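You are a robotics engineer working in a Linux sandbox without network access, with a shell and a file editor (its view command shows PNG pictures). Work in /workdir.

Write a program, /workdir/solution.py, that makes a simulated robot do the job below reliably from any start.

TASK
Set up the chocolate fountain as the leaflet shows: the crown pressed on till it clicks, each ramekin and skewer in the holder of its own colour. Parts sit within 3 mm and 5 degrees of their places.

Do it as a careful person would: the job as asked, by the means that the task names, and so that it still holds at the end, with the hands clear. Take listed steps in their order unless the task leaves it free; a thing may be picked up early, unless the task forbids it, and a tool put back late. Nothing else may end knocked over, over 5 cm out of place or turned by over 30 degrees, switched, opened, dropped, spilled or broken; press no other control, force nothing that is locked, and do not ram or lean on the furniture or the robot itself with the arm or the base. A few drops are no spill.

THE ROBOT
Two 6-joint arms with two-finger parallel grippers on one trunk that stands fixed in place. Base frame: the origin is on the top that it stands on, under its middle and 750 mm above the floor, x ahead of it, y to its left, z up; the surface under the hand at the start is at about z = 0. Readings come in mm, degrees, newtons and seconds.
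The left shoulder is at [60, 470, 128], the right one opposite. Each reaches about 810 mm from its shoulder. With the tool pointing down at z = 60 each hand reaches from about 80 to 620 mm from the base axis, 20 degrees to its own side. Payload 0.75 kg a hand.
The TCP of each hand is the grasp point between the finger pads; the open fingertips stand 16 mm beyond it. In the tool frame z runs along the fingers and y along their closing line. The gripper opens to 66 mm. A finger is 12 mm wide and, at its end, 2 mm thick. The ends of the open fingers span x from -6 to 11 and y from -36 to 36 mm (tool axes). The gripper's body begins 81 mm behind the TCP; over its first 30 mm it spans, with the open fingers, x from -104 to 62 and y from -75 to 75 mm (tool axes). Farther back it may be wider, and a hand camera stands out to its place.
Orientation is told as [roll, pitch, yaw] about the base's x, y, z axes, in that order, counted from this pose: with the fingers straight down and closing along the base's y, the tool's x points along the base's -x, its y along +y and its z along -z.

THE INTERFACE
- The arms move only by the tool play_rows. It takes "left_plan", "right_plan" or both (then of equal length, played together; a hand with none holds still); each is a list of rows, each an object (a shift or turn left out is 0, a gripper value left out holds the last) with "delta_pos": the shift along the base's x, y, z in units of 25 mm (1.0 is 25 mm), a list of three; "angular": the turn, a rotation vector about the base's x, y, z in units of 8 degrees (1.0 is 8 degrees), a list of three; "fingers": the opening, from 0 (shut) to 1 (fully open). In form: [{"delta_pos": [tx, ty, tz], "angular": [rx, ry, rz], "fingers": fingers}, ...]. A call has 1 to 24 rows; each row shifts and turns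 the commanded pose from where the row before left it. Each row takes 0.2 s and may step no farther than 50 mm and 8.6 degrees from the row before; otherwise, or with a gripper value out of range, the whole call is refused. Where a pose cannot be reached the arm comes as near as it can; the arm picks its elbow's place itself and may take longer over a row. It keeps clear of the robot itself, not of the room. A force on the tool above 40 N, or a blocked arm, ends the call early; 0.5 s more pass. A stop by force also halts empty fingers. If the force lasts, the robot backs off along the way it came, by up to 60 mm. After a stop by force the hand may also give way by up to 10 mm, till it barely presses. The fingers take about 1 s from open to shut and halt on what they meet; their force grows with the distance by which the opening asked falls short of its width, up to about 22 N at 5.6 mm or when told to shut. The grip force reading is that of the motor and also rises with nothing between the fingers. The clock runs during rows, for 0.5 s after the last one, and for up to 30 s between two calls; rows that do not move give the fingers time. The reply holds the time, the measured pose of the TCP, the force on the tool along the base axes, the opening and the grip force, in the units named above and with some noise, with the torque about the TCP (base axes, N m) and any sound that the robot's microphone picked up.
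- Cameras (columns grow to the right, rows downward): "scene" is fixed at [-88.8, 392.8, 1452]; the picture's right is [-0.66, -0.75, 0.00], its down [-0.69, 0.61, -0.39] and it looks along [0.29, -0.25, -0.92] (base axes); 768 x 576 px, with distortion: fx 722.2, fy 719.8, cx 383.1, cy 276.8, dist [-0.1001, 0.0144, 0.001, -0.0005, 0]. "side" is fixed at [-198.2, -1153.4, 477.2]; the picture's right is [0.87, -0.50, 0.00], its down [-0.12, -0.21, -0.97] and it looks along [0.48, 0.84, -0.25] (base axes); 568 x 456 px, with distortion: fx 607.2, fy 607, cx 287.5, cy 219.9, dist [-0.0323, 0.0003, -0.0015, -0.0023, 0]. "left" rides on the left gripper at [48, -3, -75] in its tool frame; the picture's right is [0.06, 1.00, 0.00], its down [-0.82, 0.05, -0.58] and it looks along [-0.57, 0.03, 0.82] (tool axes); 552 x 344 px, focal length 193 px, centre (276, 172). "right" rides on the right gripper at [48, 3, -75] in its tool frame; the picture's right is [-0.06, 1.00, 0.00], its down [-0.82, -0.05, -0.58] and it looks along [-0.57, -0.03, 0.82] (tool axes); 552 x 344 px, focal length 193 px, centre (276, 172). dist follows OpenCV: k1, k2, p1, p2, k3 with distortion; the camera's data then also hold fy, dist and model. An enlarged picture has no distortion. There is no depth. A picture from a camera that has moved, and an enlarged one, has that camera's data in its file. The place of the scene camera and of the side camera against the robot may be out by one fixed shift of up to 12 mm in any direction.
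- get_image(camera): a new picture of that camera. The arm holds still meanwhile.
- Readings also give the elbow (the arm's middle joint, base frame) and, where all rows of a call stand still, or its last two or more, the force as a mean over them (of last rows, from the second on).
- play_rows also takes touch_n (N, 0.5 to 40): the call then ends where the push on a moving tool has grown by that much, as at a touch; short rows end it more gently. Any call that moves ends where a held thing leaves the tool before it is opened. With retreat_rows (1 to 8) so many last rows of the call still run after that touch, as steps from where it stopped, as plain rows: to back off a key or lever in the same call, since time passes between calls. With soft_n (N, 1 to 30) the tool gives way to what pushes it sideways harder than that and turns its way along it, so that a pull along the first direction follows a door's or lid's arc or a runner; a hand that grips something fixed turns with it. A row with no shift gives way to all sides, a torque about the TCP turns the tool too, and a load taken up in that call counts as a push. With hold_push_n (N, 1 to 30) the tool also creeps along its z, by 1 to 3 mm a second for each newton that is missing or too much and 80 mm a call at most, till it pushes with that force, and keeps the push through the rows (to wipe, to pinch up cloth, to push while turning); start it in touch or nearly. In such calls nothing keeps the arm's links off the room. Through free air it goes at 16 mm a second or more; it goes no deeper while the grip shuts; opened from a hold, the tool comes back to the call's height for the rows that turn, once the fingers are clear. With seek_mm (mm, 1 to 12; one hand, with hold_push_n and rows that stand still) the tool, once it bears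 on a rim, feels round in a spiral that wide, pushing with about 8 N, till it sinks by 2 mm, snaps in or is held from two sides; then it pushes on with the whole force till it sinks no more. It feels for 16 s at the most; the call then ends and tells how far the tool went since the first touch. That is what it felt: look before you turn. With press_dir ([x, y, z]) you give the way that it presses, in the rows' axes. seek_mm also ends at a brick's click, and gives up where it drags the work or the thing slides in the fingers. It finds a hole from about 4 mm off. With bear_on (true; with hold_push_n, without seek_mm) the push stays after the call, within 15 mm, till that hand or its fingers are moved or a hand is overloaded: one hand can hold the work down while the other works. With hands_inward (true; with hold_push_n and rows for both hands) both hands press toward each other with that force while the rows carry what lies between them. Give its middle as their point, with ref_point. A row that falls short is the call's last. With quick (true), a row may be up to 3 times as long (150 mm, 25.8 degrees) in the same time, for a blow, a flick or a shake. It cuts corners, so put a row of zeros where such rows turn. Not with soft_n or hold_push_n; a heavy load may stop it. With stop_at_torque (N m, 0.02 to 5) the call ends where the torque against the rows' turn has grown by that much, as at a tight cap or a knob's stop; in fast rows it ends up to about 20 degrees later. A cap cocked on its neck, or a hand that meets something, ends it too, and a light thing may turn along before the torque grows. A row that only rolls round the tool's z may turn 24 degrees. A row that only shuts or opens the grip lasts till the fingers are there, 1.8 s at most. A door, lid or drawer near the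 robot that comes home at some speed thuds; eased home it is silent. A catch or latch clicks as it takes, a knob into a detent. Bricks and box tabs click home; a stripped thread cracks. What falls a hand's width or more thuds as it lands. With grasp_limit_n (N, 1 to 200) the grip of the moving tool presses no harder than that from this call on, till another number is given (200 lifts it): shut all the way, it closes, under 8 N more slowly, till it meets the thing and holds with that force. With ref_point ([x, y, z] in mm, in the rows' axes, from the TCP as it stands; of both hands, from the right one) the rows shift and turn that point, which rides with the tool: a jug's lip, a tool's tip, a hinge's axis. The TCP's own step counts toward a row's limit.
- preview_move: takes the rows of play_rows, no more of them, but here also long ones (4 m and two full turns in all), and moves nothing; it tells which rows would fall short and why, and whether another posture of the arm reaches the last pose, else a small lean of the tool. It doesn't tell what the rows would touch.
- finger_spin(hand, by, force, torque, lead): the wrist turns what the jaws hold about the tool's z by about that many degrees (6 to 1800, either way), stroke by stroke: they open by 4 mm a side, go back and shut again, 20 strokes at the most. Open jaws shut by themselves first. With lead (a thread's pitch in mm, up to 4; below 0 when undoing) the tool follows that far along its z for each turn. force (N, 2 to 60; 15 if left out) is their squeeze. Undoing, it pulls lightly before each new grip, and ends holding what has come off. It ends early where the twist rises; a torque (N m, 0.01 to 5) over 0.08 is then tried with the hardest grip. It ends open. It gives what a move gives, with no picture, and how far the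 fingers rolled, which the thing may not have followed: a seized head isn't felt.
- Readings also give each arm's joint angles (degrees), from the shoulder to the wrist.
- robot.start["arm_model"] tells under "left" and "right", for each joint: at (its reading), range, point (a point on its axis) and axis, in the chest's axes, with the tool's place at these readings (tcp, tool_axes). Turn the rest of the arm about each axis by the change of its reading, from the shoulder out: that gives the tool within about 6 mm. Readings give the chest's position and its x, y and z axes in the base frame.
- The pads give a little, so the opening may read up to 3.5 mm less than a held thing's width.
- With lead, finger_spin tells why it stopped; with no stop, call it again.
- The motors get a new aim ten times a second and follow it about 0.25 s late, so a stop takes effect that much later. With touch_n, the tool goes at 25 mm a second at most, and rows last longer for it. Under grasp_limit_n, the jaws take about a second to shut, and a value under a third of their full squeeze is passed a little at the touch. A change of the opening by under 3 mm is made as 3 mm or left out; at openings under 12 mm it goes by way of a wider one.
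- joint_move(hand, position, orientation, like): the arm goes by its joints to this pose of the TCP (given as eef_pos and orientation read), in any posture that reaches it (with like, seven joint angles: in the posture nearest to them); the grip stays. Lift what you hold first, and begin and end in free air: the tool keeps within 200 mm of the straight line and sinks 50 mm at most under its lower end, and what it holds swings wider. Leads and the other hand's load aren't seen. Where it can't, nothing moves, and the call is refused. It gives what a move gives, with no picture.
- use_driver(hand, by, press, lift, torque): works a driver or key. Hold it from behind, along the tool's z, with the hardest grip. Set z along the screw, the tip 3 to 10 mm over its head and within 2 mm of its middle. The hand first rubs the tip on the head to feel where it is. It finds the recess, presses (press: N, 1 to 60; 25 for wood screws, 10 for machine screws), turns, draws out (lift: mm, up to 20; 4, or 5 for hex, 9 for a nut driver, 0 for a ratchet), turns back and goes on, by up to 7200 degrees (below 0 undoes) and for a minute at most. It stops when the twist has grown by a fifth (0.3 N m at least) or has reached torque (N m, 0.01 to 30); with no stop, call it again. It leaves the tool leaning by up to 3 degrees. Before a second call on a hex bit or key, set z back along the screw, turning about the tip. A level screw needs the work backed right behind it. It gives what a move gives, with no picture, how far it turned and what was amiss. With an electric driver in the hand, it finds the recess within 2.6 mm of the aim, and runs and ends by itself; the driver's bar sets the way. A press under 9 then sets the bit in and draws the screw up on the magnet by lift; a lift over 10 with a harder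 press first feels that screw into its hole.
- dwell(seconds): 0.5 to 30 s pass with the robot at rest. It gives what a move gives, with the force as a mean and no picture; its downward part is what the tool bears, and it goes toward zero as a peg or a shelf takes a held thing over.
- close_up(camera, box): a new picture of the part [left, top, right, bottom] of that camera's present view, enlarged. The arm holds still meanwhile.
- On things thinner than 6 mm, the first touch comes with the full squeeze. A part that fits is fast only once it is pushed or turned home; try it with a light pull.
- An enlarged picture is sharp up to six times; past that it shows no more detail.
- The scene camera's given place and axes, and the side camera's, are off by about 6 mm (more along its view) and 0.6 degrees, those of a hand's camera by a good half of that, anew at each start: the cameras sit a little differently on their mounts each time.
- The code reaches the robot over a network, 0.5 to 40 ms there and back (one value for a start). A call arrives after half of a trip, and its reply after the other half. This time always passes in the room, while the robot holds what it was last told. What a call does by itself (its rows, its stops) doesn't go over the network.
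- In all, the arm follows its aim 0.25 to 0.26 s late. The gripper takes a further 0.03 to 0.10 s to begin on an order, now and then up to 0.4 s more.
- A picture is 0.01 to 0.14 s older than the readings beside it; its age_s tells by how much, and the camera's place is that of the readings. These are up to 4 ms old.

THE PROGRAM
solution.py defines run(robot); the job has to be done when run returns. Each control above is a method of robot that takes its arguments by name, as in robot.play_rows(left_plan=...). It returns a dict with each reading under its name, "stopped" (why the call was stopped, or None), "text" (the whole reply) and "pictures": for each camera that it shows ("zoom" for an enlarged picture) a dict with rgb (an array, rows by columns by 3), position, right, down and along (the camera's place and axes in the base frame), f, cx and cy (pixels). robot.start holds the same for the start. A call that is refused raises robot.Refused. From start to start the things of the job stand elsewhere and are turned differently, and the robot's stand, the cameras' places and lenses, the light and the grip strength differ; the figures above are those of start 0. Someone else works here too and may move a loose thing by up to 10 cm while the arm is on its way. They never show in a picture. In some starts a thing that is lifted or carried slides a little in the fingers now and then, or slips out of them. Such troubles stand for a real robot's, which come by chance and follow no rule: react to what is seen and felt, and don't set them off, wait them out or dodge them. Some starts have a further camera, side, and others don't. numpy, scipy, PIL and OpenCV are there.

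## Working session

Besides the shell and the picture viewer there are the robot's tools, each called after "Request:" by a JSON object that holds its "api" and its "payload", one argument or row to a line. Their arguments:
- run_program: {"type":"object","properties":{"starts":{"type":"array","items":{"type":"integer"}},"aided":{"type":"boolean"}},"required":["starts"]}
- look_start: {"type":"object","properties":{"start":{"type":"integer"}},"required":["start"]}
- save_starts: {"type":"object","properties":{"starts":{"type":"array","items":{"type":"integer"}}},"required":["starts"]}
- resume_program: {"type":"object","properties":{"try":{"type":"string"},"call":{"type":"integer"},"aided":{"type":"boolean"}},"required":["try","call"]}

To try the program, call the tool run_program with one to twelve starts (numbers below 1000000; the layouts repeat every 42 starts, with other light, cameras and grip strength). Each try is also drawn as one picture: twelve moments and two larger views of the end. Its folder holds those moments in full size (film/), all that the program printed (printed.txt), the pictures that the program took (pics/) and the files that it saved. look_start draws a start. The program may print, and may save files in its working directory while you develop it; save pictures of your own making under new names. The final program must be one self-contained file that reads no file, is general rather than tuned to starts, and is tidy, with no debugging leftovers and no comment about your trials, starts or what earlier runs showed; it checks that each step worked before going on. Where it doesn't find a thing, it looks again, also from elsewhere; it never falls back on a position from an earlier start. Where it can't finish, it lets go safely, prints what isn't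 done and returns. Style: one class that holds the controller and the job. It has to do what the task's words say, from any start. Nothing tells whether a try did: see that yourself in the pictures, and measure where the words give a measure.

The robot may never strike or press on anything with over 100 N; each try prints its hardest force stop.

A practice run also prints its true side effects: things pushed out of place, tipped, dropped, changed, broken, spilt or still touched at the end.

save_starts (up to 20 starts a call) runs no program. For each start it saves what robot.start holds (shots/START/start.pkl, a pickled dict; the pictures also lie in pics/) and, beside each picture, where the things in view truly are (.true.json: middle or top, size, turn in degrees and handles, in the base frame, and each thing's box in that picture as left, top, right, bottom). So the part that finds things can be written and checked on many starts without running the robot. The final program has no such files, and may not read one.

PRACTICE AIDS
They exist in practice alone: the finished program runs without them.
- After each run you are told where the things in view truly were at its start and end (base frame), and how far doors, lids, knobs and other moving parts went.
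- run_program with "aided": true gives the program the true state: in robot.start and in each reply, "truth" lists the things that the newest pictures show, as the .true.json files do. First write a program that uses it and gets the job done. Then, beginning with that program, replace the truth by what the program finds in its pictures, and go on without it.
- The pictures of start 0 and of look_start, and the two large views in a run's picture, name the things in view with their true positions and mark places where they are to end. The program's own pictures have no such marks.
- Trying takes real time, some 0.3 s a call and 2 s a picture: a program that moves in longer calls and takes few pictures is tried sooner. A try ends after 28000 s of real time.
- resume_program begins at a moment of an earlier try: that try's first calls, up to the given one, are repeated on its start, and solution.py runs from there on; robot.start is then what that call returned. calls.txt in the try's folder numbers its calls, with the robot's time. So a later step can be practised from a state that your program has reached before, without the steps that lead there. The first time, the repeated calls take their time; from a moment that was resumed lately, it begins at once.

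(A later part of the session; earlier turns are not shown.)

View /workdir/runs/041_start155/film.png

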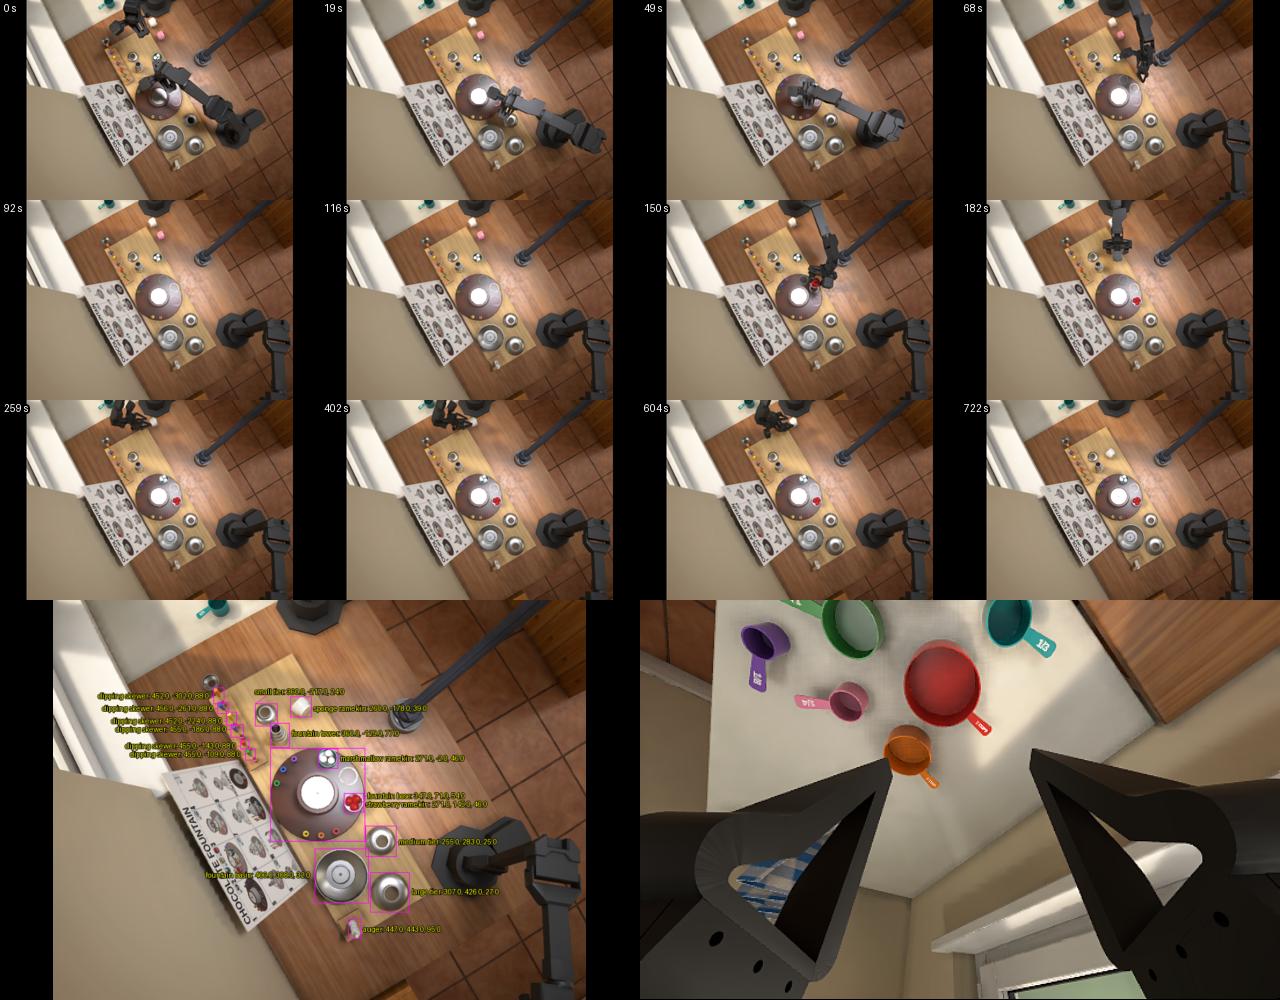

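```bash
cd /workdir/dev; wc -l src/*.py; cat src/a_geometry.py
```

```text
   277 src/a_geometry.py
   376 src/b_vision.py
   102 src/c_kinds.py
  1367 src/d_job.py
  2122 total
"""Sets up the chocolate fountain: ramekins, basin, auger, tower, tiers, crown, skewers.

Every part is a turned solid of known profile.  Its pose is found by fitting that profile's
edges to a picture: roughly with the scene camera, finely with the camera of the hand that
is about to take or place it.  Lengths are in mm, angles in radians unless said otherwise,
and a pose is a 4 x 4 matrix in the base frame whose z is the axis of the part or tool.
"""
import itertools
import math
from functools import lru_cache
from types import SimpleNamespace as Record

import cv2
import numpy as np
from scipy.ndimage import gaussian_filter
from scipy.optimize import least_squares, linear_sum_assignment
from scipy.sparse.csgraph import dijkstra
from scipy.spatial import KDTree
from scipy.spatial.transform import Rotation

DEG = math.pi / 180
UP = np.array([0.0, 0.0, 1.0])


# ---------------------------------------------------------------- rigid motions

def pose(rotation=np.eye(3), position=(0, 0, 0)):
    rotation, position = np.asarray(rotation), np.asarray(position)
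    out = np.zeros(np.broadcast_shapes(rotation.shape[:-2], position.shape[:-1]) + (4, 4))
    out[..., :3, :3], out[..., :3, 3], out[..., 3, 3] = rotation, position, 1
    return out


def turn(axis, angle):
    """Rotation about x, y or z (axis 0, 1 or 2), for one angle or an array of them."""
    i, j = (axis + 1) % 3, (axis + 2) % 3
    out = np.zeros(np.shape(angle) + (3, 3))
    out[..., axis, axis] = 1
    out[..., i, i] = out[..., j, j] = np.cos(angle)
    out[..., j, i] = np.sin(angle)
    out[..., i, j] = -out[..., j, i]
    return out


def from_vector(vector):
    return Rotation.from_rotvec(vector).as_matrix()


def to_vector(rotation):
    return Rotation.from_matrix(rotation).as_rotvec()


def inverse(frame):
    return np.linalg.inv(frame)


def apply(frame, points):
    points = np.asarray(points, float)
    if points.ndim == 1:
        return frame[..., :3, :3] @ points + frame[..., :3, 3]
    return points @ np.swapaxes(frame[..., :3, :3], -1, -2) + frame[..., None, :3, 3]


def shifted(frame, offset):
    return pose(frame[..., :3, :3], frame[..., :3, 3] + offset)


def twist(motion, centre):
    """The motion given as a shift and a rotation vector about centre."""
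    rotation = from_vector(motion[3:6])
    return pose(rotation, centre - rotation @ centre + motion[:3])


def norm(vectors):
    return np.linalg.norm(vectors, axis=-1)


def angle_between(a, b):
    return math.atan2(norm(np.cross(a, b)), a @ b)


def with_axis(frame, axis):
    """The frame, turned about its origin by the shortest way till its z lies along axis."""
    across = np.cross(frame[:3, 2], axis)
    rotation = from_vector(across / max(norm(across), 1e-9) * angle_between(frame[:3, 2], axis))
    return pose(rotation @ frame[:3, :3], frame[:3, 3])


def polar(radius, degrees, z=0.0):
    return np.array([radius * math.cos(degrees * DEG), radius * math.sin(degrees * DEG), z])


def circle(radius, z, count, phase=0.0):
    angle = (np.arange(count) + phase) * 2 * np.pi / count
    return np.stack([radius * np.cos(angle), radius * np.sin(angle), np.full(count, z)], 1)


# ---------------------------------------------------------------- the arms

SHOULDERS = {"left": (60.0, 470.0, 128.0), "right": (60.0, -470.0, 128.0)}
JOINT_SIGNS = {"left": (-1, 1, 1, -1, 1, -1), "right": (1, 1, 1, 1, 1, 1)}
JOINT_AXES = (2, 1, 1, 2, 1, 2)
LINKS = np.array([[0, 0, 0], [59.55, 0, 300], [0, 0, 200], [0, 0, 100], [0, 0, 104.7], [0, 0, 95.05]])
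LOWEST = np.radians([-175, -104, 2, -175, -105, -175])
HIGHEST = np.radians([175, 70, 178, 175, 126, 175])
LINK_RADIUS = 40
ELBOW_STRAIGHT = math.atan2(LINKS[1, 0], LINKS[1, 2])
LEAST_STEP = np.radians([0.04, 0.15, 0.10, 0.05, 0.05, 0.10])
DOWNWARD = np.diag([-1.0, 1.0, -1.0])
FULL_OPENING = 66.0
PADS = np.array([3.0, 0.0, 8.0])
# Cross-sections of a finger in the tool frame: z, least x, greatest x, thickness.
FINGER = np.array([(16, -3, 9.5, 2.5), (0, -7, 11.5, 6), (-25, -16, 18, 14), (-50, -27, 27, 24),
                   (-75, -27, 27, 28)])
# Spheres (x, y, z, radius) that cover the gripper's rail, its motor and both camera housings.
GRIPPER = np.array([(x, y, -97, 19) for x in (-9, 13) for y in (-59, -35, -12, 12, 35, 59)]
                   + [(0, 0, -130, 36), (0, 0, -165, 36), (-46, 0, -128, 22), (49, 0, -84, 17)]
                   + [(x, y, z, 21) for x, z in ((-86, -116), (-70, -110)) for y in (-9, 9)])


def chain(shoulder, joints):
    """The tool's pose and the places of shoulder, elbow, forearm and wrist."""
    rotation, place = np.eye(3), np.asarray(shoulder)
    places = []
    for i, (axis, link) in enumerate(zip(JOINT_AXES, LINKS)):
        rotation = rotation @ turn(axis, joints[..., i])
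        place = place + rotation @ link
        places.append(place)
    return pose(rotation, place), places[:4]


def solve(shoulder, tool, near=np.zeros(6)):
    """Joint angles for a tool pose, with the wrist posture nearest to near; NaN out of reach."""
    wrist = tool[..., :3, 3] - (LINKS[4, 2] + LINKS[5, 2]) * tool[..., :3, 2] - shoulder
    upper, fore = norm(LINKS[1]), LINKS[2, 2] + LINKS[3, 2]
    with np.errstate(invalid="ignore"):
        bend = np.arccos((norm(wrist) ** 2 - upper ** 2 - fore ** 2) / (2 * upper * fore))
    waist = np.arctan2(wrist[..., 1], wrist[..., 0])
    lean = (np.arctan2(norm(wrist[..., :2]), wrist[..., 2])
            - np.arctan2(fore * np.sin(bend), upper + fore * np.cos(bend)))
    rest = np.swapaxes(turn(2, waist) @ turn(1, lean + bend), -1, -2) @ tool[..., :3, :3]
    first, second = (np.stack([waist, lean - ELBOW_STRAIGHT, bend + ELBOW_STRAIGHT,
                               np.arctan2(sign * rest[..., 1, 2], sign * rest[..., 0, 2]),
                               sign * np.arccos(np.clip(rest[..., 2, 2], -1, 1)),
                               np.arctan2(sign * rest[..., 2, 1], -sign * rest[..., 2, 0])], -1)
                     for sign in (1, -1))
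    nearer = abs(first - near)[..., 3] <= abs(second - near)[..., 3]
    return np.where(nearer[..., None], first, second)


def lag(joints, way):
    """By how much each joint trails its command, from the arm's weight and the way it last turned."""
    _, (_, elbow, _, wrist) = chain(np.zeros(3), joints)
    outreach = (elbow + wrist) @ polar(1, joints[0] / DEG) / 600
    sag = np.array([0, -0.25 - 0.85 * outreach, -0.55, 0, -0.05, 0])
    friction = np.array([0.12, 0.24 + 0.48 * abs(outreach), 0.38, 0.12, 0.18, 0.12])
    return (sag + friction * way) * DEG


def span(first, second):
    """A length for the way between two postures."""
    ends = [chain(np.zeros(3), joints)[0][..., :3, 3] for joints in (first, second)]
    return np.maximum(norm(ends[1] - ends[0]), 250 * abs(second - first).max(-1))


def strain(joints):
    """How awkward a posture is; infinite where the arm can't take it."""
    bend, wrist = joints[..., 2] - ELBOW_STRAIGHT, abs(joints[..., 4])
    margin = np.minimum(joints - LOWEST, HIGHEST - joints).min(-1)
    cost = (np.maximum(0, 45 - bend / DEG) / 22) ** 2 + (np.maximum(0, 30 - wrist / DEG) / 12) ** 2
    cost = cost + (joints[..., 3] / 1.3) ** 2 + (joints[..., 5] / 2.5) ** 2 + np.maximum(0, 15 - margin / DEG) / 10
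    return np.where((margin > 5 * DEG) & (bend > 15 * DEG) & (wrist > 8 * DEG), cost, np.inf)


@lru_cache(None)
def finger_spheres(opening):
    spheres = []
    for z in (14.7, 9, 2, -6, -15, -25, -37, -50, -66):
        low, high, thick = (np.interp(-z, -FINGER[:, 0], FINGER[:, k]) for k in (1, 2, 3))
        radius = thick / 2
        spheres += [(x, side * (opening / 2 + radius), z, radius) for side in (-1, 1)
                    for x in np.linspace(low + radius, high - radius, 3)]
    return np.array(spheres)


# ---------------------------------------------------------------- the parts

# Profiles: radius, height, how well that circle shows, how well the next wall's outline shows.
PROFILES = {
    "plate": [(0, 0, 0, 0), (137.2, 0, 1, 1), (137.2, 11, .5, 0), (136, 12, 0, 0), (62.8, 12, .5, .7),
              (57, 66.3, .7, .7), (57, 72, 1, 0), (48.3, 72, 1, 0), (45.5, 69, 0, 0), (45.5, 66, .7, 0),
              (2.9, 66, 0, 1), (2.9, 82, 0, 0), (1.8, 84, 0, 0), (0, 84, 0, 0)],
    "ring": [(27, 12, .5, .5), (27, 18, 1, 0), (25.5, 18, .3, 0), (22.5, 15.5, .5, 0), (22.5, 12, 1, 0)],
    "tube": [(7.8, 12, 1, 1), (7.8, 42, 1, 0), (5.4, 42, .7, 0), (2.4, 39, 1, 0), (2.4, 12, 0, 0)],
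    "socket": [(0, 0, 0, 0), (7.8, 0, .7, .7), (7.8, 26, 1, 0), (5.4, 26, 1, 0), (2.4, 23, 0, 0),
               (2.4, 1, 0, 0), (0, 1, 0, 0)],
    "stand": [(0, -12, 0, 0), (42, -12, 0, 0), (42, 0, 0, 0), (0, 0, 0, 0)],
    "plinth": [(0, -12, 0, 0), (28, -12, 0, 0), (28, 0, 0, 0), (0, 0, 0, 0)],
    "ramekin": [(0, 0, 0, 0), (22, 0, .7, .7), (22, 7.6, 0, .5), (27, 12.6, 0, .7), (27, 35, 1, 0),
                (24.8, 35, 1, 0), (24.8, 28, 0, 0), (19, 28, 0, 0), (16, 42, 0, 0), (0, 43, 0, 0)],
    "basin": [(4.4, 0, 0, 0), (44.5, 0, .5, .5), (44.5, 11, 0, .5), (76, 25, .5, .5), (76, 40, 1, 0),
              (74, 40, 1, 0), (74, 26.5, .5, 0), (42, 10, .7, 0), (42, 3.7, .7, 0), (29, 3.7, .7, .5),
              (29, 16, 1, 0), (27.1, 16, 1, 0), (24.6, 13.4, 1, 0), (24.6, 3.7, 1, 0), (4.4, 3.7, 1, 0),
              (4.4, 0, 0, 0)],
    "auger": [(0, 0, 0, 0), (10.3, 0, .7, .7), (10.3, 16, .7, 0), (9.3, 16.2, 0, 0), (9.3, 120, 0, 0),
              (4.4, 121, 0, 0), (4.4, 126, 0, 1), (4.4, 142, 1, 0), (0, 142, 0, 0)],
    "tower": [(12, 0, 0, 0), (24, 0, .5, .5), (24, 53, 1, 0), (23, 54, .7, 0), (21, 54, .7, .5),
              (21, 81, 1, 0), (20, 82, .7, 0), (18, 82, .7, .5), (18, 106, 1, 0), (17, 107, .7, 0),
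              (15, 107, .7, .5), (15, 129, 1, 0), (14, 130, .7, 0), (12, 130, 1, 0), (12, 0, 0, 0)],
    "large tier": [(21.4, 16, 0, 0), (40, 14, 0, 0), (50, 8, 0, 0), (55, 0, 0, 0), (57, 0, .8, .8),
                   (55.6, 5.3, 0, .8), (50.9, 11.2, 0, .8), (40.9, 16.7, 0, .8), (24.6, 19, .8, .8),
                   (24.6, 29, 1, 0), (21.4, 29, 1, 0), (21.4, 16, .8, 0)],
    "medium tier": [(18.4, 13, 0, 0), (32, 11, 0, 0), (39, 6.5, 0, 0), (43, 0, 0, 0), (45, 0, .8, .8),
                    (43.8, 4.6, 0, .8), (40.1, 9.7, 0, .8), (33.5, 13.9, 0, .8), (21.6, 16, .8, .8),
                    (21.6, 26, 1, 0), (18.4, 26, 1, 0), (18.4, 13, .8, 0)],
    "small tier": [(15.4, 11, 0, 0), (25, 9, 0, 0), (29, 5.5, 0, 0), (32, 0, 0, 0), (34, 0, .8, .8),
                   (33.5, 3.4, 0, .8), (31.1, 8, 0, .8), (26.6, 12.1, 0, .8), (18.6, 14, .8, .8),
                   (18.6, 24, 1, 0), (15.4, 24, 1, 0), (15.4, 11, .8, 0)],
    "crown": [(15.2, 9.4, 0, 0), (15.2, 0, 1, 0), (18.3, 0, .8, .7), (18.3, 11.5, .7, .7), (25.3, 17, .7, .7),
              (25.3, 27, 1, 0), (22.7, 27, 1, 0), (22.7, 18.6, .7, 0), (15.6, 12.4, .7, 0),
              (11.3, 12.4, 1, 0), (11.3, 9.4, .7, 0), (15.2, 9.4, 0, 0)],
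    "skewer": [(0, 0, 0, 1), (1.9, 3.2, 0, 1), (1.9, 78.8, 0, 1), (6, 81.3, .7, 1), (6, 126, 0, 1),
               (5.2, 127.6, 0, 1), (3.5, 128, 0, 0), (0, 128, 0, 0)],
}
FLIGHT = Record(radius=10.5, low=19.0, high=123.0, pitch=17.33, thickness=1.5)
RINGS = [polar(105, degrees) for degrees in (136, 180, 224)]
TUBES = [polar(120, degrees) for degrees in (86, 65, 44, -44, -65, -86)]
SOCKET_PITCH = 39
SOCKETS = [np.array([0, SOCKET_PITCH * (2.5 - k), 0]) for k in range(6)]


def solid(name, at=(0, 0, 0)):
    profile = np.array(PROFILES[name], float)
    middle = np.array([0, 0, (profile[:, 1].min() + profile[:, 1].max()) / 2])
    radius = np.hypot(profile[:, 0], profile[:, 1] - middle[2]).max()
    return Record(name=name, profile=profile, at=np.array(at, float), middle=middle, radius=radius)


SHAPES = {name: [solid(name)] for name in PROFILES}
SHAPES["base"] = [solid("plate")] + [solid("ring", at) for at in RINGS] + [solid("tube", at) for at in TUBES]
SHAPES["rack"] = [solid(name, at) for at in SOCKETS for name in ("socket", "plinth")]
SHAPES["full rack"] = [solid(name, at) for at in SOCKETS for name in ("socket", "skewer")]


@lru_cache(None)
def distance_field(name):
    """Distance from the solid over radius and height: half-millimetre cells from z = -60 on."""
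    cells = np.rint((np.array(PROFILES[name])[:, :2] + (0, 60)) * 2).astype(np.int32)
    free = np.ones(cells.max(0)[::-1] + 120, np.uint8)
    cv2.fillPoly(free, [cells], 0)
    return cv2.distanceTransform(free, cv2.DIST_L2, cv2.DIST_MASK_PRECISE) / 2


def distance_from(shape, frame, points):
    """Distance of each point from the shape, or 60 where it is farther off."""
    out = np.full(len(points), 60.0)
    for item in shape:
        offset = points - apply(frame, item.at + item.middle)
        near = np.flatnonzero(np.einsum("ij,ij->i", offset, offset) < (item.radius + 50) ** 2)
        local = offset[near] @ frame[:3, :3] + item.middle
        field = distance_field(item.name)
        row = np.clip(local[:, 2] * 2 + 120.5, 0, field.shape[0] - 1).astype(int)
        column = np.minimum(norm(local[:, :2]) * 2 + 0.5, field.shape[1] - 1).astype(int)
        out[near] = np.minimum(out[near], field[row, column])
    return out


@lru_cache(None)
def surface_points(name):
    profile = np.array(PROFILES[name], float)[:, :2]
    along = np.r_[0, np.cumsum(norm(np.diff(profile, axis=0)))]
    corners = (np.array(PROFILES[name])[:, 3] > 0) | (profile[:, 1] == profile[:, 1].max())
    stations = np.unique(np.r_[along[corners], np.arange(0, along[-1], 18)])
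    rings = [(np.interp(s, along, profile[:, 0]), np.interp(s, along, profile[:, 1])) for s in stations]
    return np.concatenate([circle(r, z, int(np.clip(r / 2.5, 4, 16))) for r, z in rings])
```

```bash
cd /workdir/dev; sed -n 1,620p src/d_job.py
```

```text
class FountainJob:
    """The controller of both arms and the job that they do."""

    def __init__(self, robot):
        self.robot = robot
        self.troubles = (RuntimeError, ValueError, robot.Refused)
        self.reading = robot.start
        self.overview = robot.start["pictures"]["scene"]
        self.scene_fix = np.eye(4)
        self.arms = {side: self.new_arm(side) for side in SHOULDERS}
        self.base = self.rack = None
        self.fixtures, self.parts, self.sightings, self.sockets = [], [], [], []
        self.holder_colours, self.last_glance = {}, None
        self.clicked = False
        self.stance, self.failed_stances, self.least_gap = None, [], GAPS[0]
        self.last_trouble = "it would not stay in place"

    def new_arm(self, side):
        joints, picture = self.read_joints(side), self.robot.start["pictures"][side]
        mount = inverse(self.read_tool(side)) @ camera_pose(picture)
        sunk = np.array([0, 0.7, 0.7, 0, 0, 0])
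        return Record(side=side, command=chain(SHOULDERS[side], joints + lag(joints, sunk))[0], way=sunk,
                      bias=np.zeros(6), offsets=np.zeros(6), shoulder=np.array(SHOULDERS[side]),
                      home=np.array(SHOULDERS[side]), picture=picture, told_mount=mount, mount=mount, lens=1.0,
                      opening=FULL_OPENING, part=None, grip=None, hold=None, sighted=False, parked=False)

    # ------------------------------------------------------------ moving

    def read_tool(self, side):
        rotation = Rotation.from_euler("xyz", self.reading[side + "_orientation"], degrees=True).as_matrix()
        return pose(rotation @ DOWNWARD, self.reading[side + "_eef_pos"])

    def read_joints(self, side, tool=None):
        told = np.radians(self.reading[side + "_joint angles"])[[0, 1, 3, 4, 5, 6]] * JOINT_SIGNS[side]
        joints = solve(SHOULDERS[side], self.read_tool(side) if tool is None else tool, told)
        return joints if abs(joints - told).max() < 2 * DEG else told

    def joints(self, arm):
        return self.read_joints(arm.side) + arm.offsets

    def tool(self, arm):
        return chain(arm.shoulder, self.joints(arm))[0]

    def play(self, arm, targets):
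        """Sends the poses as rows.  False if the robot stopped short."""
        rows = []
        for target in targets:
            shift = target[:3, 3] - arm.command[:3, 3]
            rotation = to_vector(target[:3, :3] @ arm.command[:3, :3].T) / DEG
            count = max(1, math.ceil(max(norm(shift) / 49, norm(rotation) / 8.5)))
            rows += [{"delta_pos": (shift / count / 25).tolist(), "angular": (rotation / count / 8).tolist(),
                      "fingers": 0.0 if arm.part else arm.opening / FULL_OPENING}] * count
            arm.command = target
        for first in range(0, len(rows), 24):
            self.reading = self.robot.play_rows(**{arm.side + "_plan": rows[first:first + 24]})
            if arm.part and arm.part.kind == "crown":
                self.clicked |= any(sound in str(self.reading.get("heard")) for sound in ("snap", "click"))
            if self.reading["stopped"]:
                arm.command, arm.way = self.read_tool(arm.side), np.zeros(6)
                return False
            if any(key.startswith(arm.side + " hand out of reach") for key in self.reading):
                joints = self.read_joints(arm.side)
                arm.command = chain(SHOULDERS[arm.side], joints + arm.bias + lag(joints, arm.way))[0]
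                return False
        return True

    def halt(self):
        return RuntimeError("the arm was stopped: " + (self.reading["stopped"] or "it can't reach there"))

    def swing(self, arm, joints):
        """Goes by the joints, which alone takes the wrist through its straight posture."""
        arm.way, arm.parked = np.sign(joints - self.joints(arm)), False
        told = joints - arm.offsets + arm.bias + lag(joints, arm.way)
        tool = chain(SHOULDERS[arm.side], told)[0]
        self.reading = self.robot.joint_move(
            hand=arm.side, position=tool[:3, 3].tolist(),
            orientation=Rotation.from_matrix(tool[:3, :3] @ DOWNWARD).as_euler("xyz", degrees=True).tolist(),
            like=np.insert(told * JOINT_SIGNS[arm.side] / DEG, 2, 0).tolist())
        arm.command = self.read_tool(arm.side) if self.reading["stopped"] else tool
        if self.reading["stopped"]:
            raise self.halt()

    def follow(self, arm, path, learn=0.5):
        """Moves through the joint angles, leading each joint by its lag, and learns from what is left."""
        passed, moved, commands = self.joints(arm), np.zeros(6, bool), []
        arm.way, arm.parked = 0.6 * arm.way, False
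        for joints in path:
            moving = abs(joints - passed) > LEAST_STEP
            arm.way = np.where(moving, np.sign(joints - passed), arm.way)
            passed, moved = np.where(moving, joints, passed), moved | moving
            commands.append(passed - arm.offsets + arm.bias + lag(passed, arm.way))
        through = self.play(arm, chain(SHOULDERS[arm.side], np.array(commands + commands[-1:]))[0])
        if through:
            arm.bias = np.clip(arm.bias + learn * moved * (passed - self.joints(arm)), -2 * DEG, 2 * DEG)
        return through

    def line(self, arm, goal, step):
        """Joint angles along the straight way of the tool to the goal."""
        start, joints = self.tool(arm), self.joints(arm)
        shift, rotation = goal[:3, 3] - start[:3, 3], to_vector(goal[:3, :3] @ start[:3, :3].T)
        count, path = math.ceil(max(norm(shift) / step, norm(rotation) / (5 * DEG), 1)), []
        for share in np.arange(1, count + 1) / count:
            joints = solve(arm.shoulder, pose(from_vector(share * rotation) @ start[:3, :3],
                                              start[:3, 3] + share * shift), joints)
            path.append(joints)
        if np.isnan(path).any():
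            raise RuntimeError("out of reach")
        return path

    def glide(self, arm, goal, step=12, learn=0.5):
        if not self.follow(arm, self.line(arm, goal, step), learn):
            raise self.halt()

    def settle(self, arm, goal, point, aside, below, above):
        """Corrects the tool's pose till a point that rides with it is near enough to its aim, or is blocked."""
        bias, last = arm.bias, np.inf
        for _ in range(6):
            tool = self.tool(arm)
            error = apply(tool, point) - apply(goal, point)
            level = -below <= error[2] <= above
            if level and norm(error[:2]) <= aside and norm(to_vector(tool[:3, :3] @ goal[:3, :3].T)) < DEG:
                return
            if error[2] > max(above + 3, last - 1):
                arm.bias = bias
                return
            last = error[2]
            self.follow(arm, self.line(arm, shifted(goal, UP * (error[2] - 0.3) * level), 4))
            if self.reading["stopped"]:
                raise self.halt()

    def set_fingers(self, arm, opening):
        """Opens or shuts the fingers and tells how far apart they end."""
        self.reading = self.robot.play_rows(**{arm.side + "_plan": [{"fingers": opening / FULL_OPENING}]})
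        return self.reading[arm.side + "_opening"]

    # ------------------------------------------------------------ keeping clear

    def spheres(self, arm, joints, opening, load=None):
        """Centres and radii of spheres that cover the hand, its load (a part and its hold) and the arm."""
        tool, (shoulder, elbow, _, wrist) = chain(arm.shoulder, joints)
        hand = [finger_spheres(round(opening)), GRIPPER]
        if load:
            points = apply(load[1], surface_points(load[0].kind))
            hand.append(np.c_[points, np.zeros(len(points))])
        hand = np.concatenate(hand)
        links = [wrist + share * (elbow - wrist) for share in np.linspace(0, 1, 7)]
        links += [elbow + share * (shoulder - elbow) for share in (0.2, 0.4, 0.6)]
        return (np.concatenate([apply(tool, hand[:, :3]), np.stack(links, -2)], -2),
                np.r_[hand[:, 3], np.full(len(links), LINK_RADIUS)])

    def floor(self, points, margin=0):
        """Height of the board or the table under the points."""
        local = apply(inverse(self.rack), points)[..., :2]
        return BOARD_TOP * ((local > BOARD[0] - margin) & (local < BOARD[1] + margin)).all(-1)

    def room_gap(self, points):
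        """Distance from the mast, table, leaflet and wall; before the survey, from all that may stand about."""
        gap = np.minimum(norm(points[:, :2]) - 45, 60)
        if self.rack is None:
            over_base = 140 - norm(points[:, :2] - self.base.frame[:2, 3]) if self.base else -np.inf
            return np.minimum(gap, np.maximum(points[:, 2] - 175, np.minimum(over_base, points[:, 2] - 90)))
        x, y, z = apply(inverse(self.rack), points).T
        leaflet = np.maximum.reduce([(30 - x + 0.25 * z) * 0.97, z - 330, abs(y - 277) - 260])
        crockery = np.maximum(y - TABLE[0][1] + 20, points[:, 2] - 70)
        board = np.maximum.reduce([BOARD[0][0] - x, x - BOARD[1][0], BOARD[0][1] - y, y - BOARD[1][1],
                                   z - BOARD_TOP + 4])
        return np.minimum.reduce([gap, leaflet, crockery, board, 190 - x, z + 4])

    def clearance(self, arm, joints, opening, load=None, ignore=(), close=()):
        """For each set of joint angles, the least gap to anything.  Near the close parts less will do."""
        centres, radii = self.spheres(arm, joints, opening, load)
        points = centres.reshape(-1, 3)
        gap = self.room_gap(points)
        for thing in self.fixtures + self.parts:
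            if thing.frame is not None and not among(thing, ignore) and not (load and thing is load[0]):
                slack = 6 * among(thing, close)
                gap = np.minimum(gap, distance_from(SHAPES[thing.kind], thing.frame, points) + slack)
        other = self.other(arm)
        if not other.parked and not among(other, ignore):
            for centre, radius in zip(*self.spheres(other, self.joints(other), other.opening)):
                gap = np.minimum(gap, norm(points - centre) - radius)
        gap, hand = gap.reshape(centres.shape[:-1]) - radii, centres[..., :-3, :]
        pedestal = norm(hand - (*arm.shoulder[:2], 57)) - 121 - radii[:-3]
        return np.minimum(gap.min(-1), pedestal.min(-1))

    def other(self, arm):
        return next(other for other in self.arms.values() if other is not arm)

    def waypoints(self, arm, start, goal):
        """Postures to pass through: raised above both ends, and scattered between them."""
        rng, found = np.random.default_rng(0), []
        for joints in (start, goal):
            tool, inward = chain(arm.shoulder, joints)[0], -polar(1, joints[0] / DEG)
            offsets = [up * UP + back * inward for up, back in
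                       ((40, 0), (30, 60), (100, 0), (100, 90), (170, 40), (170, 160), (260, 120), (260, 260))]
            offsets += [30 * UP - back * tool[:3, 2] for back in (40, 100)]
            found.append(solve(arm.shoulder, shifted(tool, np.array(offsets)), joints))
        found.append(start + rng.random((90, 1)) * (goal - start)
                     + rng.normal((0, -15, -10, 0, 0, 0), (20, 20, 25, 15, 20, 15), (90, 6)) * DEG)
        found = np.concatenate(found)
        bent = (found[:, 2] > ELBOW_STRAIGHT + 15 * DEG) & (abs(found[:, 4]) > 12 * DEG)
        return found[bent & ((found > LOWEST + 4 * DEG) & (found < HIGHEST - 4 * DEG)).all(1)]

    def route(self, arm, start, goal):
        """Joint angles along the shortest clear way over the waypoints."""
        load = (arm.part, arm.hold) if arm.part else None
        opening = max(arm.opening, self.reading[arm.side + "_opening"])
        ends = self.clearance(arm, np.array([start, goal]), opening, load)

        def is_clear(path):
            need = np.minimum(ends[0] + 0.15 * span(start, path), ends[1] + 0.15 * span(goal, path)) - 3
            return self.clearance(arm, path, opening, load) >= np.minimum(need, 18)

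        stops = self.waypoints(arm, start, goal)
        stops = np.concatenate([[start, goal], stops[is_clear(stops)]])
        lengths, legs = span(stops[:, None], stops) + 30, {}
        for _ in range(600):
            total, before = dijkstra(lengths, indices=1, return_predecessors=True)
            if total[0] == np.inf:
                break
            way = [0]
            while way[-1] != 1:
                way.append(before[way[-1]])
            for a, b in zip(way, way[1:]):
                if (a, b) not in legs:
                    leg = np.linspace(stops[a], stops[b], math.ceil(lengths[a, b] / 11) + 1)[1:]
                    if not is_clear(leg).all():
                        lengths[a, b] = lengths[b, a] = np.inf
                        break
                    legs[a, b] = leg[::-3][::-1]
            else:
                return np.concatenate([legs[pair] for pair in zip(way, way[1:])])
        raise RuntimeError("no clear way")

    def travel(self, arm, goal):
        """Takes the arm through free air to the goal's joint angles."""
        arm.shoulder = arm.home
        for _ in range(2):
            path = self.route(arm, self.joints(arm), goal)
            if len(path) > 1:
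                path = np.insert(path, -1, (path[-2] + 2 * goal) / 3, 0)
            path = path[(abs(path[:, 4]) > 8 * DEG) | (np.arange(len(path)) == len(path) - 1)]
            for leg in np.split(path, np.flatnonzero(np.diff(np.sign(path[:, 4]))) + 1):
                if self.joints(arm)[4] * np.sign(leg[0, 4]) < 6 * DEG:
                    self.swing(arm, leg[0])
                if not self.follow(arm, leg):
                    raise self.halt()
            if abs(self.joints(arm) - goal).max() < 8 * DEG:
                return
        raise RuntimeError("the arm did not arrive")

    def approach(self, arm, tool, offset):
        """Travels to a pose that lies off the tool's final one, in the posture of that."""
        self.travel(arm, solve(arm.shoulder, shifted(tool, offset), solve(arm.shoulder, tool)))

    def park(self, arm):
        """Folds the arm away to its own side, out of the scene camera's view."""
        if not arm.parked:
            self.travel(arm, np.radians([np.sign(arm.shoulder[1]) * 50, -15, 85, 0, 100, 0]))
            arm.parked = True

    def park_both(self):
        for arm in self.arms.values():
            self.park(arm)

    # ------------------------------------------------------------ looking

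    def take_view(self, camera, points, margin):
        """A view from the scene or a hand camera, enlarged to the points and a margin round them."""
        arm = self.arms.get(camera)
        whole = arm.picture if arm else self.overview
        size = np.array(whole["rgb"].shape[1::-1])
        frame = self.tool(arm) @ arm.mount if arm else self.scene_fix @ camera_pose(whole)
        local = apply(inverse(frame), np.reshape(points, (-1, 3)))
        depth = np.maximum(local[:, 2:], 30)
< truncated lines 276-374 >
... tells, by where views agree that its tip is."""
        self.look_in_hand(arm)
        over, votes = self.over_seat(arm, KINDS["skewer"].rise - 2), []
        inward = over[:3, 1] * np.sign(over[:3, 1] @ (self.base.frame - self.seat(arm.part))[:3, 3])
        for aside in (13, 20, -22, 16, -13, 10):
            self.glide(arm, shifted(over, aside * inward))
            seen = self.view_shaft(arm, 0)
            votes.append(shaft_end(*seen) if seen else (0, 0))
            ends, weights = np.transpose(votes)
            agree = abs(ends - ends[:, None]) < 3.5
            support = np.where(agree, 1, -0.5) @ weights
            if support.max() > 1.15:
                end, eye = np.average(ends, weights=weights * agree[support.argmax()]), arm.mount[:3, 3]
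                tip, ray = apply(arm.hold, [0 * UP, end * UP]) - eye
                lever = tip + eye - PADS
                swing = np.cross(lever, ray * norm(tip) / norm(ray) - tip) / (lever @ tip / norm(tip)) ** 2
                arm.hold, arm.sighted = twist(np.r_[0, 0, 0, swing], PADS) @ arm.hold, True
                return
        raise RuntimeError("the skewer's tip doesn't show")

    def check_entered(self, arm):
        """Makes sure that a lowered skewer's shaft goes into its holder's mouth, and not past it."""
        mouth = KINDS["skewer"].gates[0][0] - self.height(arm)
        seen = self.view_shaft(arm, mouth)
        if seen and misses_mouth(*seen, mouth):
            raise RuntimeError("the skewer has missed its holder")

    def lookout(self, arm, target, aside=0, lean=0, roll=0, beyond=0, nearest=320):
        """Joint angles from which the hand camera looks at the target or beyond it, or None."""
        bearing = math.atan2(*(target - arm.shoulder)[1::-1]) / DEG + aside
        rotation = turn(2, bearing * DEG) @ turn(1, -lean * DEG) @ DOWNWARD @ turn(2, roll * DEG)
        camera, distances = pose(rotation) @ arm.mount, np.arange(nearest, nearest + 130, 15)[:, None]
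        tools = pose(rotation, target + polar(beyond, bearing) - camera[:3, 3] - distances * camera[:3, 2])
        return next((joints for joints in solve(arm.shoulder, tools)
                     if strain(joints) < 6 and self.clearance(arm, joints, FULL_OPENING) > 19), None)

    def looks(self, places, margin):
        """Lists of places with a view of each: first from the scene camera, then from a hand above them."""
        square = np.array([(x, y, z) for x in (-CELL, CELL) for y in (-CELL, CELL) for z in (0, 60)])
        self.park_both()
        yield [(place, self.take_view("scene", place + square, margin)) for place in places]
        for arm in self.arms.values():
            for place in places:
                joints = self.lookout(arm, place, lean=-15) if place[1] * np.sign(arm.shoulder[1]) > -150 else None
                if joints is not None and self.attempt(self.travel, arm, joints):
                    yield [(place, self.take_view(arm.side, place + square, margin))]
            self.park(arm)

    # ------------------------------------------------------------ calibrating

    def find_base(self):
        for tiles in self.looks([np.array([350, y, BOARD_TOP]) for y in (-110, 130)], 130):
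            rough = [(score, frame, view) for place, view in tiles for score, frame in scan(
                view, SHAPES["base"], pose(turn(2, np.arange(0, 360, 8) * DEG), place), CELL, 6)]
            rough.sort(key=lambda found: -found[0])
            if rough:
                view = self.take_view(rough[0][2].camera, rough[0][1][:3, 3], 180)
                fits = [(locate(view, [(SHAPES["base"], frame)], frame[:3, 3], doubt_of(frame, 7, 0.7, 4)), frame)
                        for _, frame, _ in rough[:4]]
                fit, frame = max(fits, key=lambda pair: pair[0].score)
                if fit.score >= FOUND:
                    return fit.move @ frame
        raise RuntimeError("the base doesn't show")

    def calibrate(self):
        """Finds each arm's joint offsets and camera mount, and the base's true place, from views of it."""
        rough = self.base.frame
        for arm in self.arms.values():
            self.park(self.other(arm))
            for stance in LOOKOUTS:
                joints = self.lookout(arm, self.base.frame[:3, 3] + 40 * UP, *stance)
                if joints is None:
                    continue
                self.travel(arm, joints)
                view = self.take_view(arm.side, apply(self.base.frame, circle(140, 20, 12)), 15)
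                known = len(self.seen_by(arm)) > 2
                doubt = np.diag([4 if known else 6] * 3 + [(1 if known else 3) * DEG] * 3) ** 2
                fit = locate(view, bodies([self.base]), view.frame[:3, 3], doubt, lens_doubt=0.01)
                if fit.score >= FOUND:
                    loose = fit.doubt + np.diag([0.4] * 3 + [0.1 * DEG] * 3 + [0.001]) ** 2
                    self.sightings.append(Record(
                        side=arm.side, told=view.told, lens=arm.lens * (1 + fit.motion[6]),
                        camera=inverse(fit.move @ self.base.frame) @ view.frame,
                        weight=inverse(np.linalg.cholesky(loose))))
                    self.adjust(rough)
            if len(self.seen_by(arm)) < 3:
                raise RuntimeError("the " + arm.side + " hand's camera doesn't see the base")

    def seen_by(self, arm):
        return [seen for seen in self.sightings if seen.side == arm.side]

    def adjust(self, rough):
        """Sets the base's place and the arms' errors to what best explains all sightings."""
        spread = np.r_[10, 10, DEG, np.tile(np.r_[np.radians([1, 1.5, 1.5, 2, 2, 3]), [2] * 3, [4] * 3,
                                                  [0.4 * DEG] * 3, 0.008], 2)]

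        def errors(values):
            out, values = [values], values * spread
            self.base.frame = pose(turn(2, math.atan2(rough[1, 0], rough[0, 0]) + values[2]),
                                   np.r_[rough[:2, 3] + values[:2], BOARD_TOP])
            for arm, own in zip(self.arms.values(), values[3:].reshape(2, -1)):
                arm.shoulder = arm.home = SHOULDERS[arm.side] + own[6:9]
                arm.offsets, arm.lens = own[:6], 1 + own[15]
                arm.mount = arm.told_mount @ twist(own[9:15], np.zeros(3))
                mine = self.seen_by(arm)
                if mine:
                    model = chain(arm.shoulder, np.array([seen.told for seen in mine]) + arm.offsets)[0] @ arm.mount
                    real = self.base.frame @ np.array([seen.camera for seen in mine])
                    off = np.c_[model[:, :3, 3] - real[:, :3, 3],
                                to_vector(model[:, :3, :3] @ np.swapaxes(real[:, :3, :3], 1, 2)),
                                [seen.lens - arm.lens for seen in mine]]
                    out += [seen.weight @ row for seen, row in zip(mine, off)]
            return np.concatenate(out)

        errors(least_squares(errors, np.zeros(len(spread)), loss="soft_l1", f_scale=2, max_nfev=12).x)

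    def register_scene(self):
        """Corrects the scene camera's pose so that it shows the base where the hands found it."""
        self.park_both()
        centre = self.base.frame[:3, 3]
        view = self.take_view("scene", centre, 170)
        lever = np.eye(6)
        lever[:3, 3:] = np.cross(np.eye(3), centre - view.frame[:3, 3]).T
        fit = locate(view, bodies([self.base]), centre, lever @ np.diag([7.0] * 3 + [0.5 * DEG] * 3) ** 2 @ lever.T)
        if fit.score < FOUND:
            raise RuntimeError("the base is not where the hands saw it")
        self.scene_fix = inverse(fit.move) @ self.scene_fix
        seen = fit.move @ self.base.frame
        for name, (places, points) in HOLDERS.items():
            self.holder_colours[name] = np.array([colour_at(view, apply(seen, at + points), [(SHAPES["base"], seen)])
                                                  for at in places])

    # ------------------------------------------------------------ finding the parts

    @staticmethod
    def resting_poses(name, tilt, place):
        """Poses of a part that lies so tilted at a place, facing every way."""
        item = SHAPES[name][0]
        count = max(1, round(2 * np.pi * math.sin(tilt * DEG) * item.radius / 10))
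        rotations = turn(2, np.arange(count) * 2 * np.pi / count) @ turn(1, tilt * DEG)
        height = -(surface_points(name) @ rotations[0, 2]).min()
        return pose(rotations, place - rotations @ item.middle * (1, 1, 0) + height * UP)

    def height_over(self, points, part):
        """How far the points are from the board, the table and all that is known there but the part."""
        gap = points[:, 2] - self.floor(points, -8)
        for shape, frame in self.others([part]):
            gap = np.minimum(gap, distance_from(shape, frame, points))
        return gap

    def rested(self, part, frame, view):
        """The pose slid along the line of sight, which tells distance poorly, to where the part bears."""
        ray = middle(part.kind, frame) - view.frame[:3, 3]
        if frame[2, 2] > 0.98 and part.kind in ("auger", "skewer"):
            drop = 2 * BOARD_TOP - frame[2, 3]
            return shifted(frame, ray / ray[2] * drop) if abs(drop) < 25 else frame
        slides = np.arange(-60, 61)[:, None] * ray / norm(ray)
        points = (apply(frame, surface_points(part.kind)) + slides[:, None]).reshape(-1, 3)
        bears = self.height_over(points, part).reshape(len(slides), -1).min(1) < 0.5
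        return shifted(frame, min(slides[1:][bears[1:] & ~bears[:-1]], key=norm, default=0 * UP))

    def on_table(self, points):
        """Whether the points are over the table, and not over the robot's feet or behind the leaflet."""
        local = apply(inverse(self.rack), points)[:, :2]
        feet = np.min([norm(points[:, :2] - shoulder[:2]) for shoulder in SHOULDERS.values()], 0)
        return (((local > TABLE[0]) & (local < TABLE[1])).all(1) & (feet > 118) & (points[:, 0] > NEAR_EDGE)
                & (self.room_gap(points * (1, 1, 0) + 30 * UP) > 0))

    def is_free(self, part, frame):
        """Whether the part could lie there without being inside something else."""
        points, centre = apply(frame, surface_points(part.kind)), middle(part.kind, frame)
        if (not self.on_table(centre[None])[0] or points[:, 2].min() < -14
                or any(norm(centre - spot) < 15 for spot in part.refuted)):
            return False
        for thing in [self.base] + self.parts:
            if thing is not part and thing.frame is not None:
                alike = thing.kind == part.kind or not (thing is self.base or thing.placed)
                reach = max(0.6 * SHAPES[thing.kind][0].profile[:, 0].max(), 15)
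                if alike and norm((centre - middle(thing.kind, thing.frame))[:2]) < reach:
                    return False
                if (distance_from(SHAPES[thing.kind], thing.frame, points) < 0.5).mean() > 0.2:
                    return False
        return True

    def newness(self, part, frame):
        """How much of the part, at frame, lies where the table has changed since it was last surely seen."""
        points = surface_points(part.kind)
        points = apply(frame, points[norm(points[:, :2]) > 4])
        return changed_share(part.backdrop.view, self.last_glance,
                             points[~hidden(self.others([part]), self.last_glance.frame[:3, 3], points)])

    def is_genuine(self, part, fit):
        """Whether a fit shows the part itself, and not edges of things that are known to be there."""
        view, frame = fit.view, fit.frame
        if not fit.score or part.kind == "skewer" and seen_end_on(fit):
            return False
        whole = visible_edges(view, [(SHAPES[part.kind], frame)], cropped=False)
        if len(fit.edges.points) < 0.45 * len(whole.points):
            return False
        if part.backdrop and norm(frame[:3, 3] - part.backdrop.place[:3, 3]) > 30 and self.newness(part, frame) < 0.55:
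            return False
        known = visible_edges(view, self.others([part]), gap=2, most=20000).points
        scale = norm(middle(part.kind, frame) - view.frame[:3, 3]) / view.focal
        gaps = KDTree(pixels(view, known)).query(pixels(view, fit.edges.points))[0] * scale
        return (gaps < 0.9).mean() < 0.55 and self.is_free(part, self.rested(part, frame, view))

    def fit_upright(self, part, tiles):
        """The best fits of the part standing upright anywhere on the tiles."""
        hits = [hit + (view,) for place, view in tiles
                for hit in scan(view, SHAPES[part.kind], [pose(position=place)], CELL, 5)]
        hits = sorted((hit for hit in hits if self.is_free(part, hit[1])), key=lambda hit: -hit[0])
        tilt = 2 if part.kind == "auger" else 5.5
        fits = [self.fit_part(view, part, frame, (4, 4, 6), tilt) for _, frame, view in hits[:5]]
        return [self.look_closer(fit.view.camera, part, fit.frame, (2, 2, 5), tilt) for fit in telling(fits)[:1]]

    def fit_lying(self, part, view, spot):
        """The best fits of the part lying near a spot in any tilt."""
        shape, tilts = SHAPES[part.kind], KINDS[part.kind].rests
        if part.kind == "skewer" and part.tries < 5:
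            tilts = (76, 88, 100)
        elif part.backdrop or part.tries > 1:
            tilts += tuple(tilt for tilt in range(0, 181, 18) if min(abs(np.subtract(tilts, tilt))) > 8)
        hits = [hit for tilt in tilts for hit in scan(
            view, shape, self.resting_poses(part.kind, tilt, spot), 5 + 0.7 * shape[0].radius, 3, 1)]
        hits.sort(key=lambda hit: -hit[0])
        return telling(self.fit_part(view, part, frame, (3, 3, 5), 7) for _, frame in hits[:30])[:5]

    def oddities(self, tiles):
        """Spots on the table that stand out from the wood and that no known thing accounts for."""
        ticks = np.arange(-CELL - 30, CELL + 31, 2.0)
        square, known = np.stack(np.broadcast_arrays(ticks[:, None], ticks, 15), -1), []
        for thing in self.fixtures + self.parts:
            for item in SHAPES[thing.kind] if thing.frame is not None else ():
                points = apply(thing.frame, surface_points(item.name) + item.at)
                known.append(points[points[:, 2] > 2 * BOARD_TOP + 4] if among(thing, self.fixtures) else points)
        plans = []
        for place, view in tiles:
            view, grid = Record(**{**vars(view), "mask": view.mask.copy()}), place + square
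            for points in filter(len, known):
                local = apply(inverse(view.frame), points)
                if local[:, 2].min() > 20:
                    cover(view, local)
            plans.append((view, grid, self.on_table(grid.reshape(-1, 3)).reshape(len(ticks), -1)))
        spots = sorted(odd_spots(plans), key=lambda odd: -odd[0] / (1 + (norm(odd[1] - self.base.frame[:3, 3]) < 140)))
        return [spot * (1, 1, 0) + self.floor(spot) * UP for _, spot in spots[:7]]

    def novelties(self, part):
```

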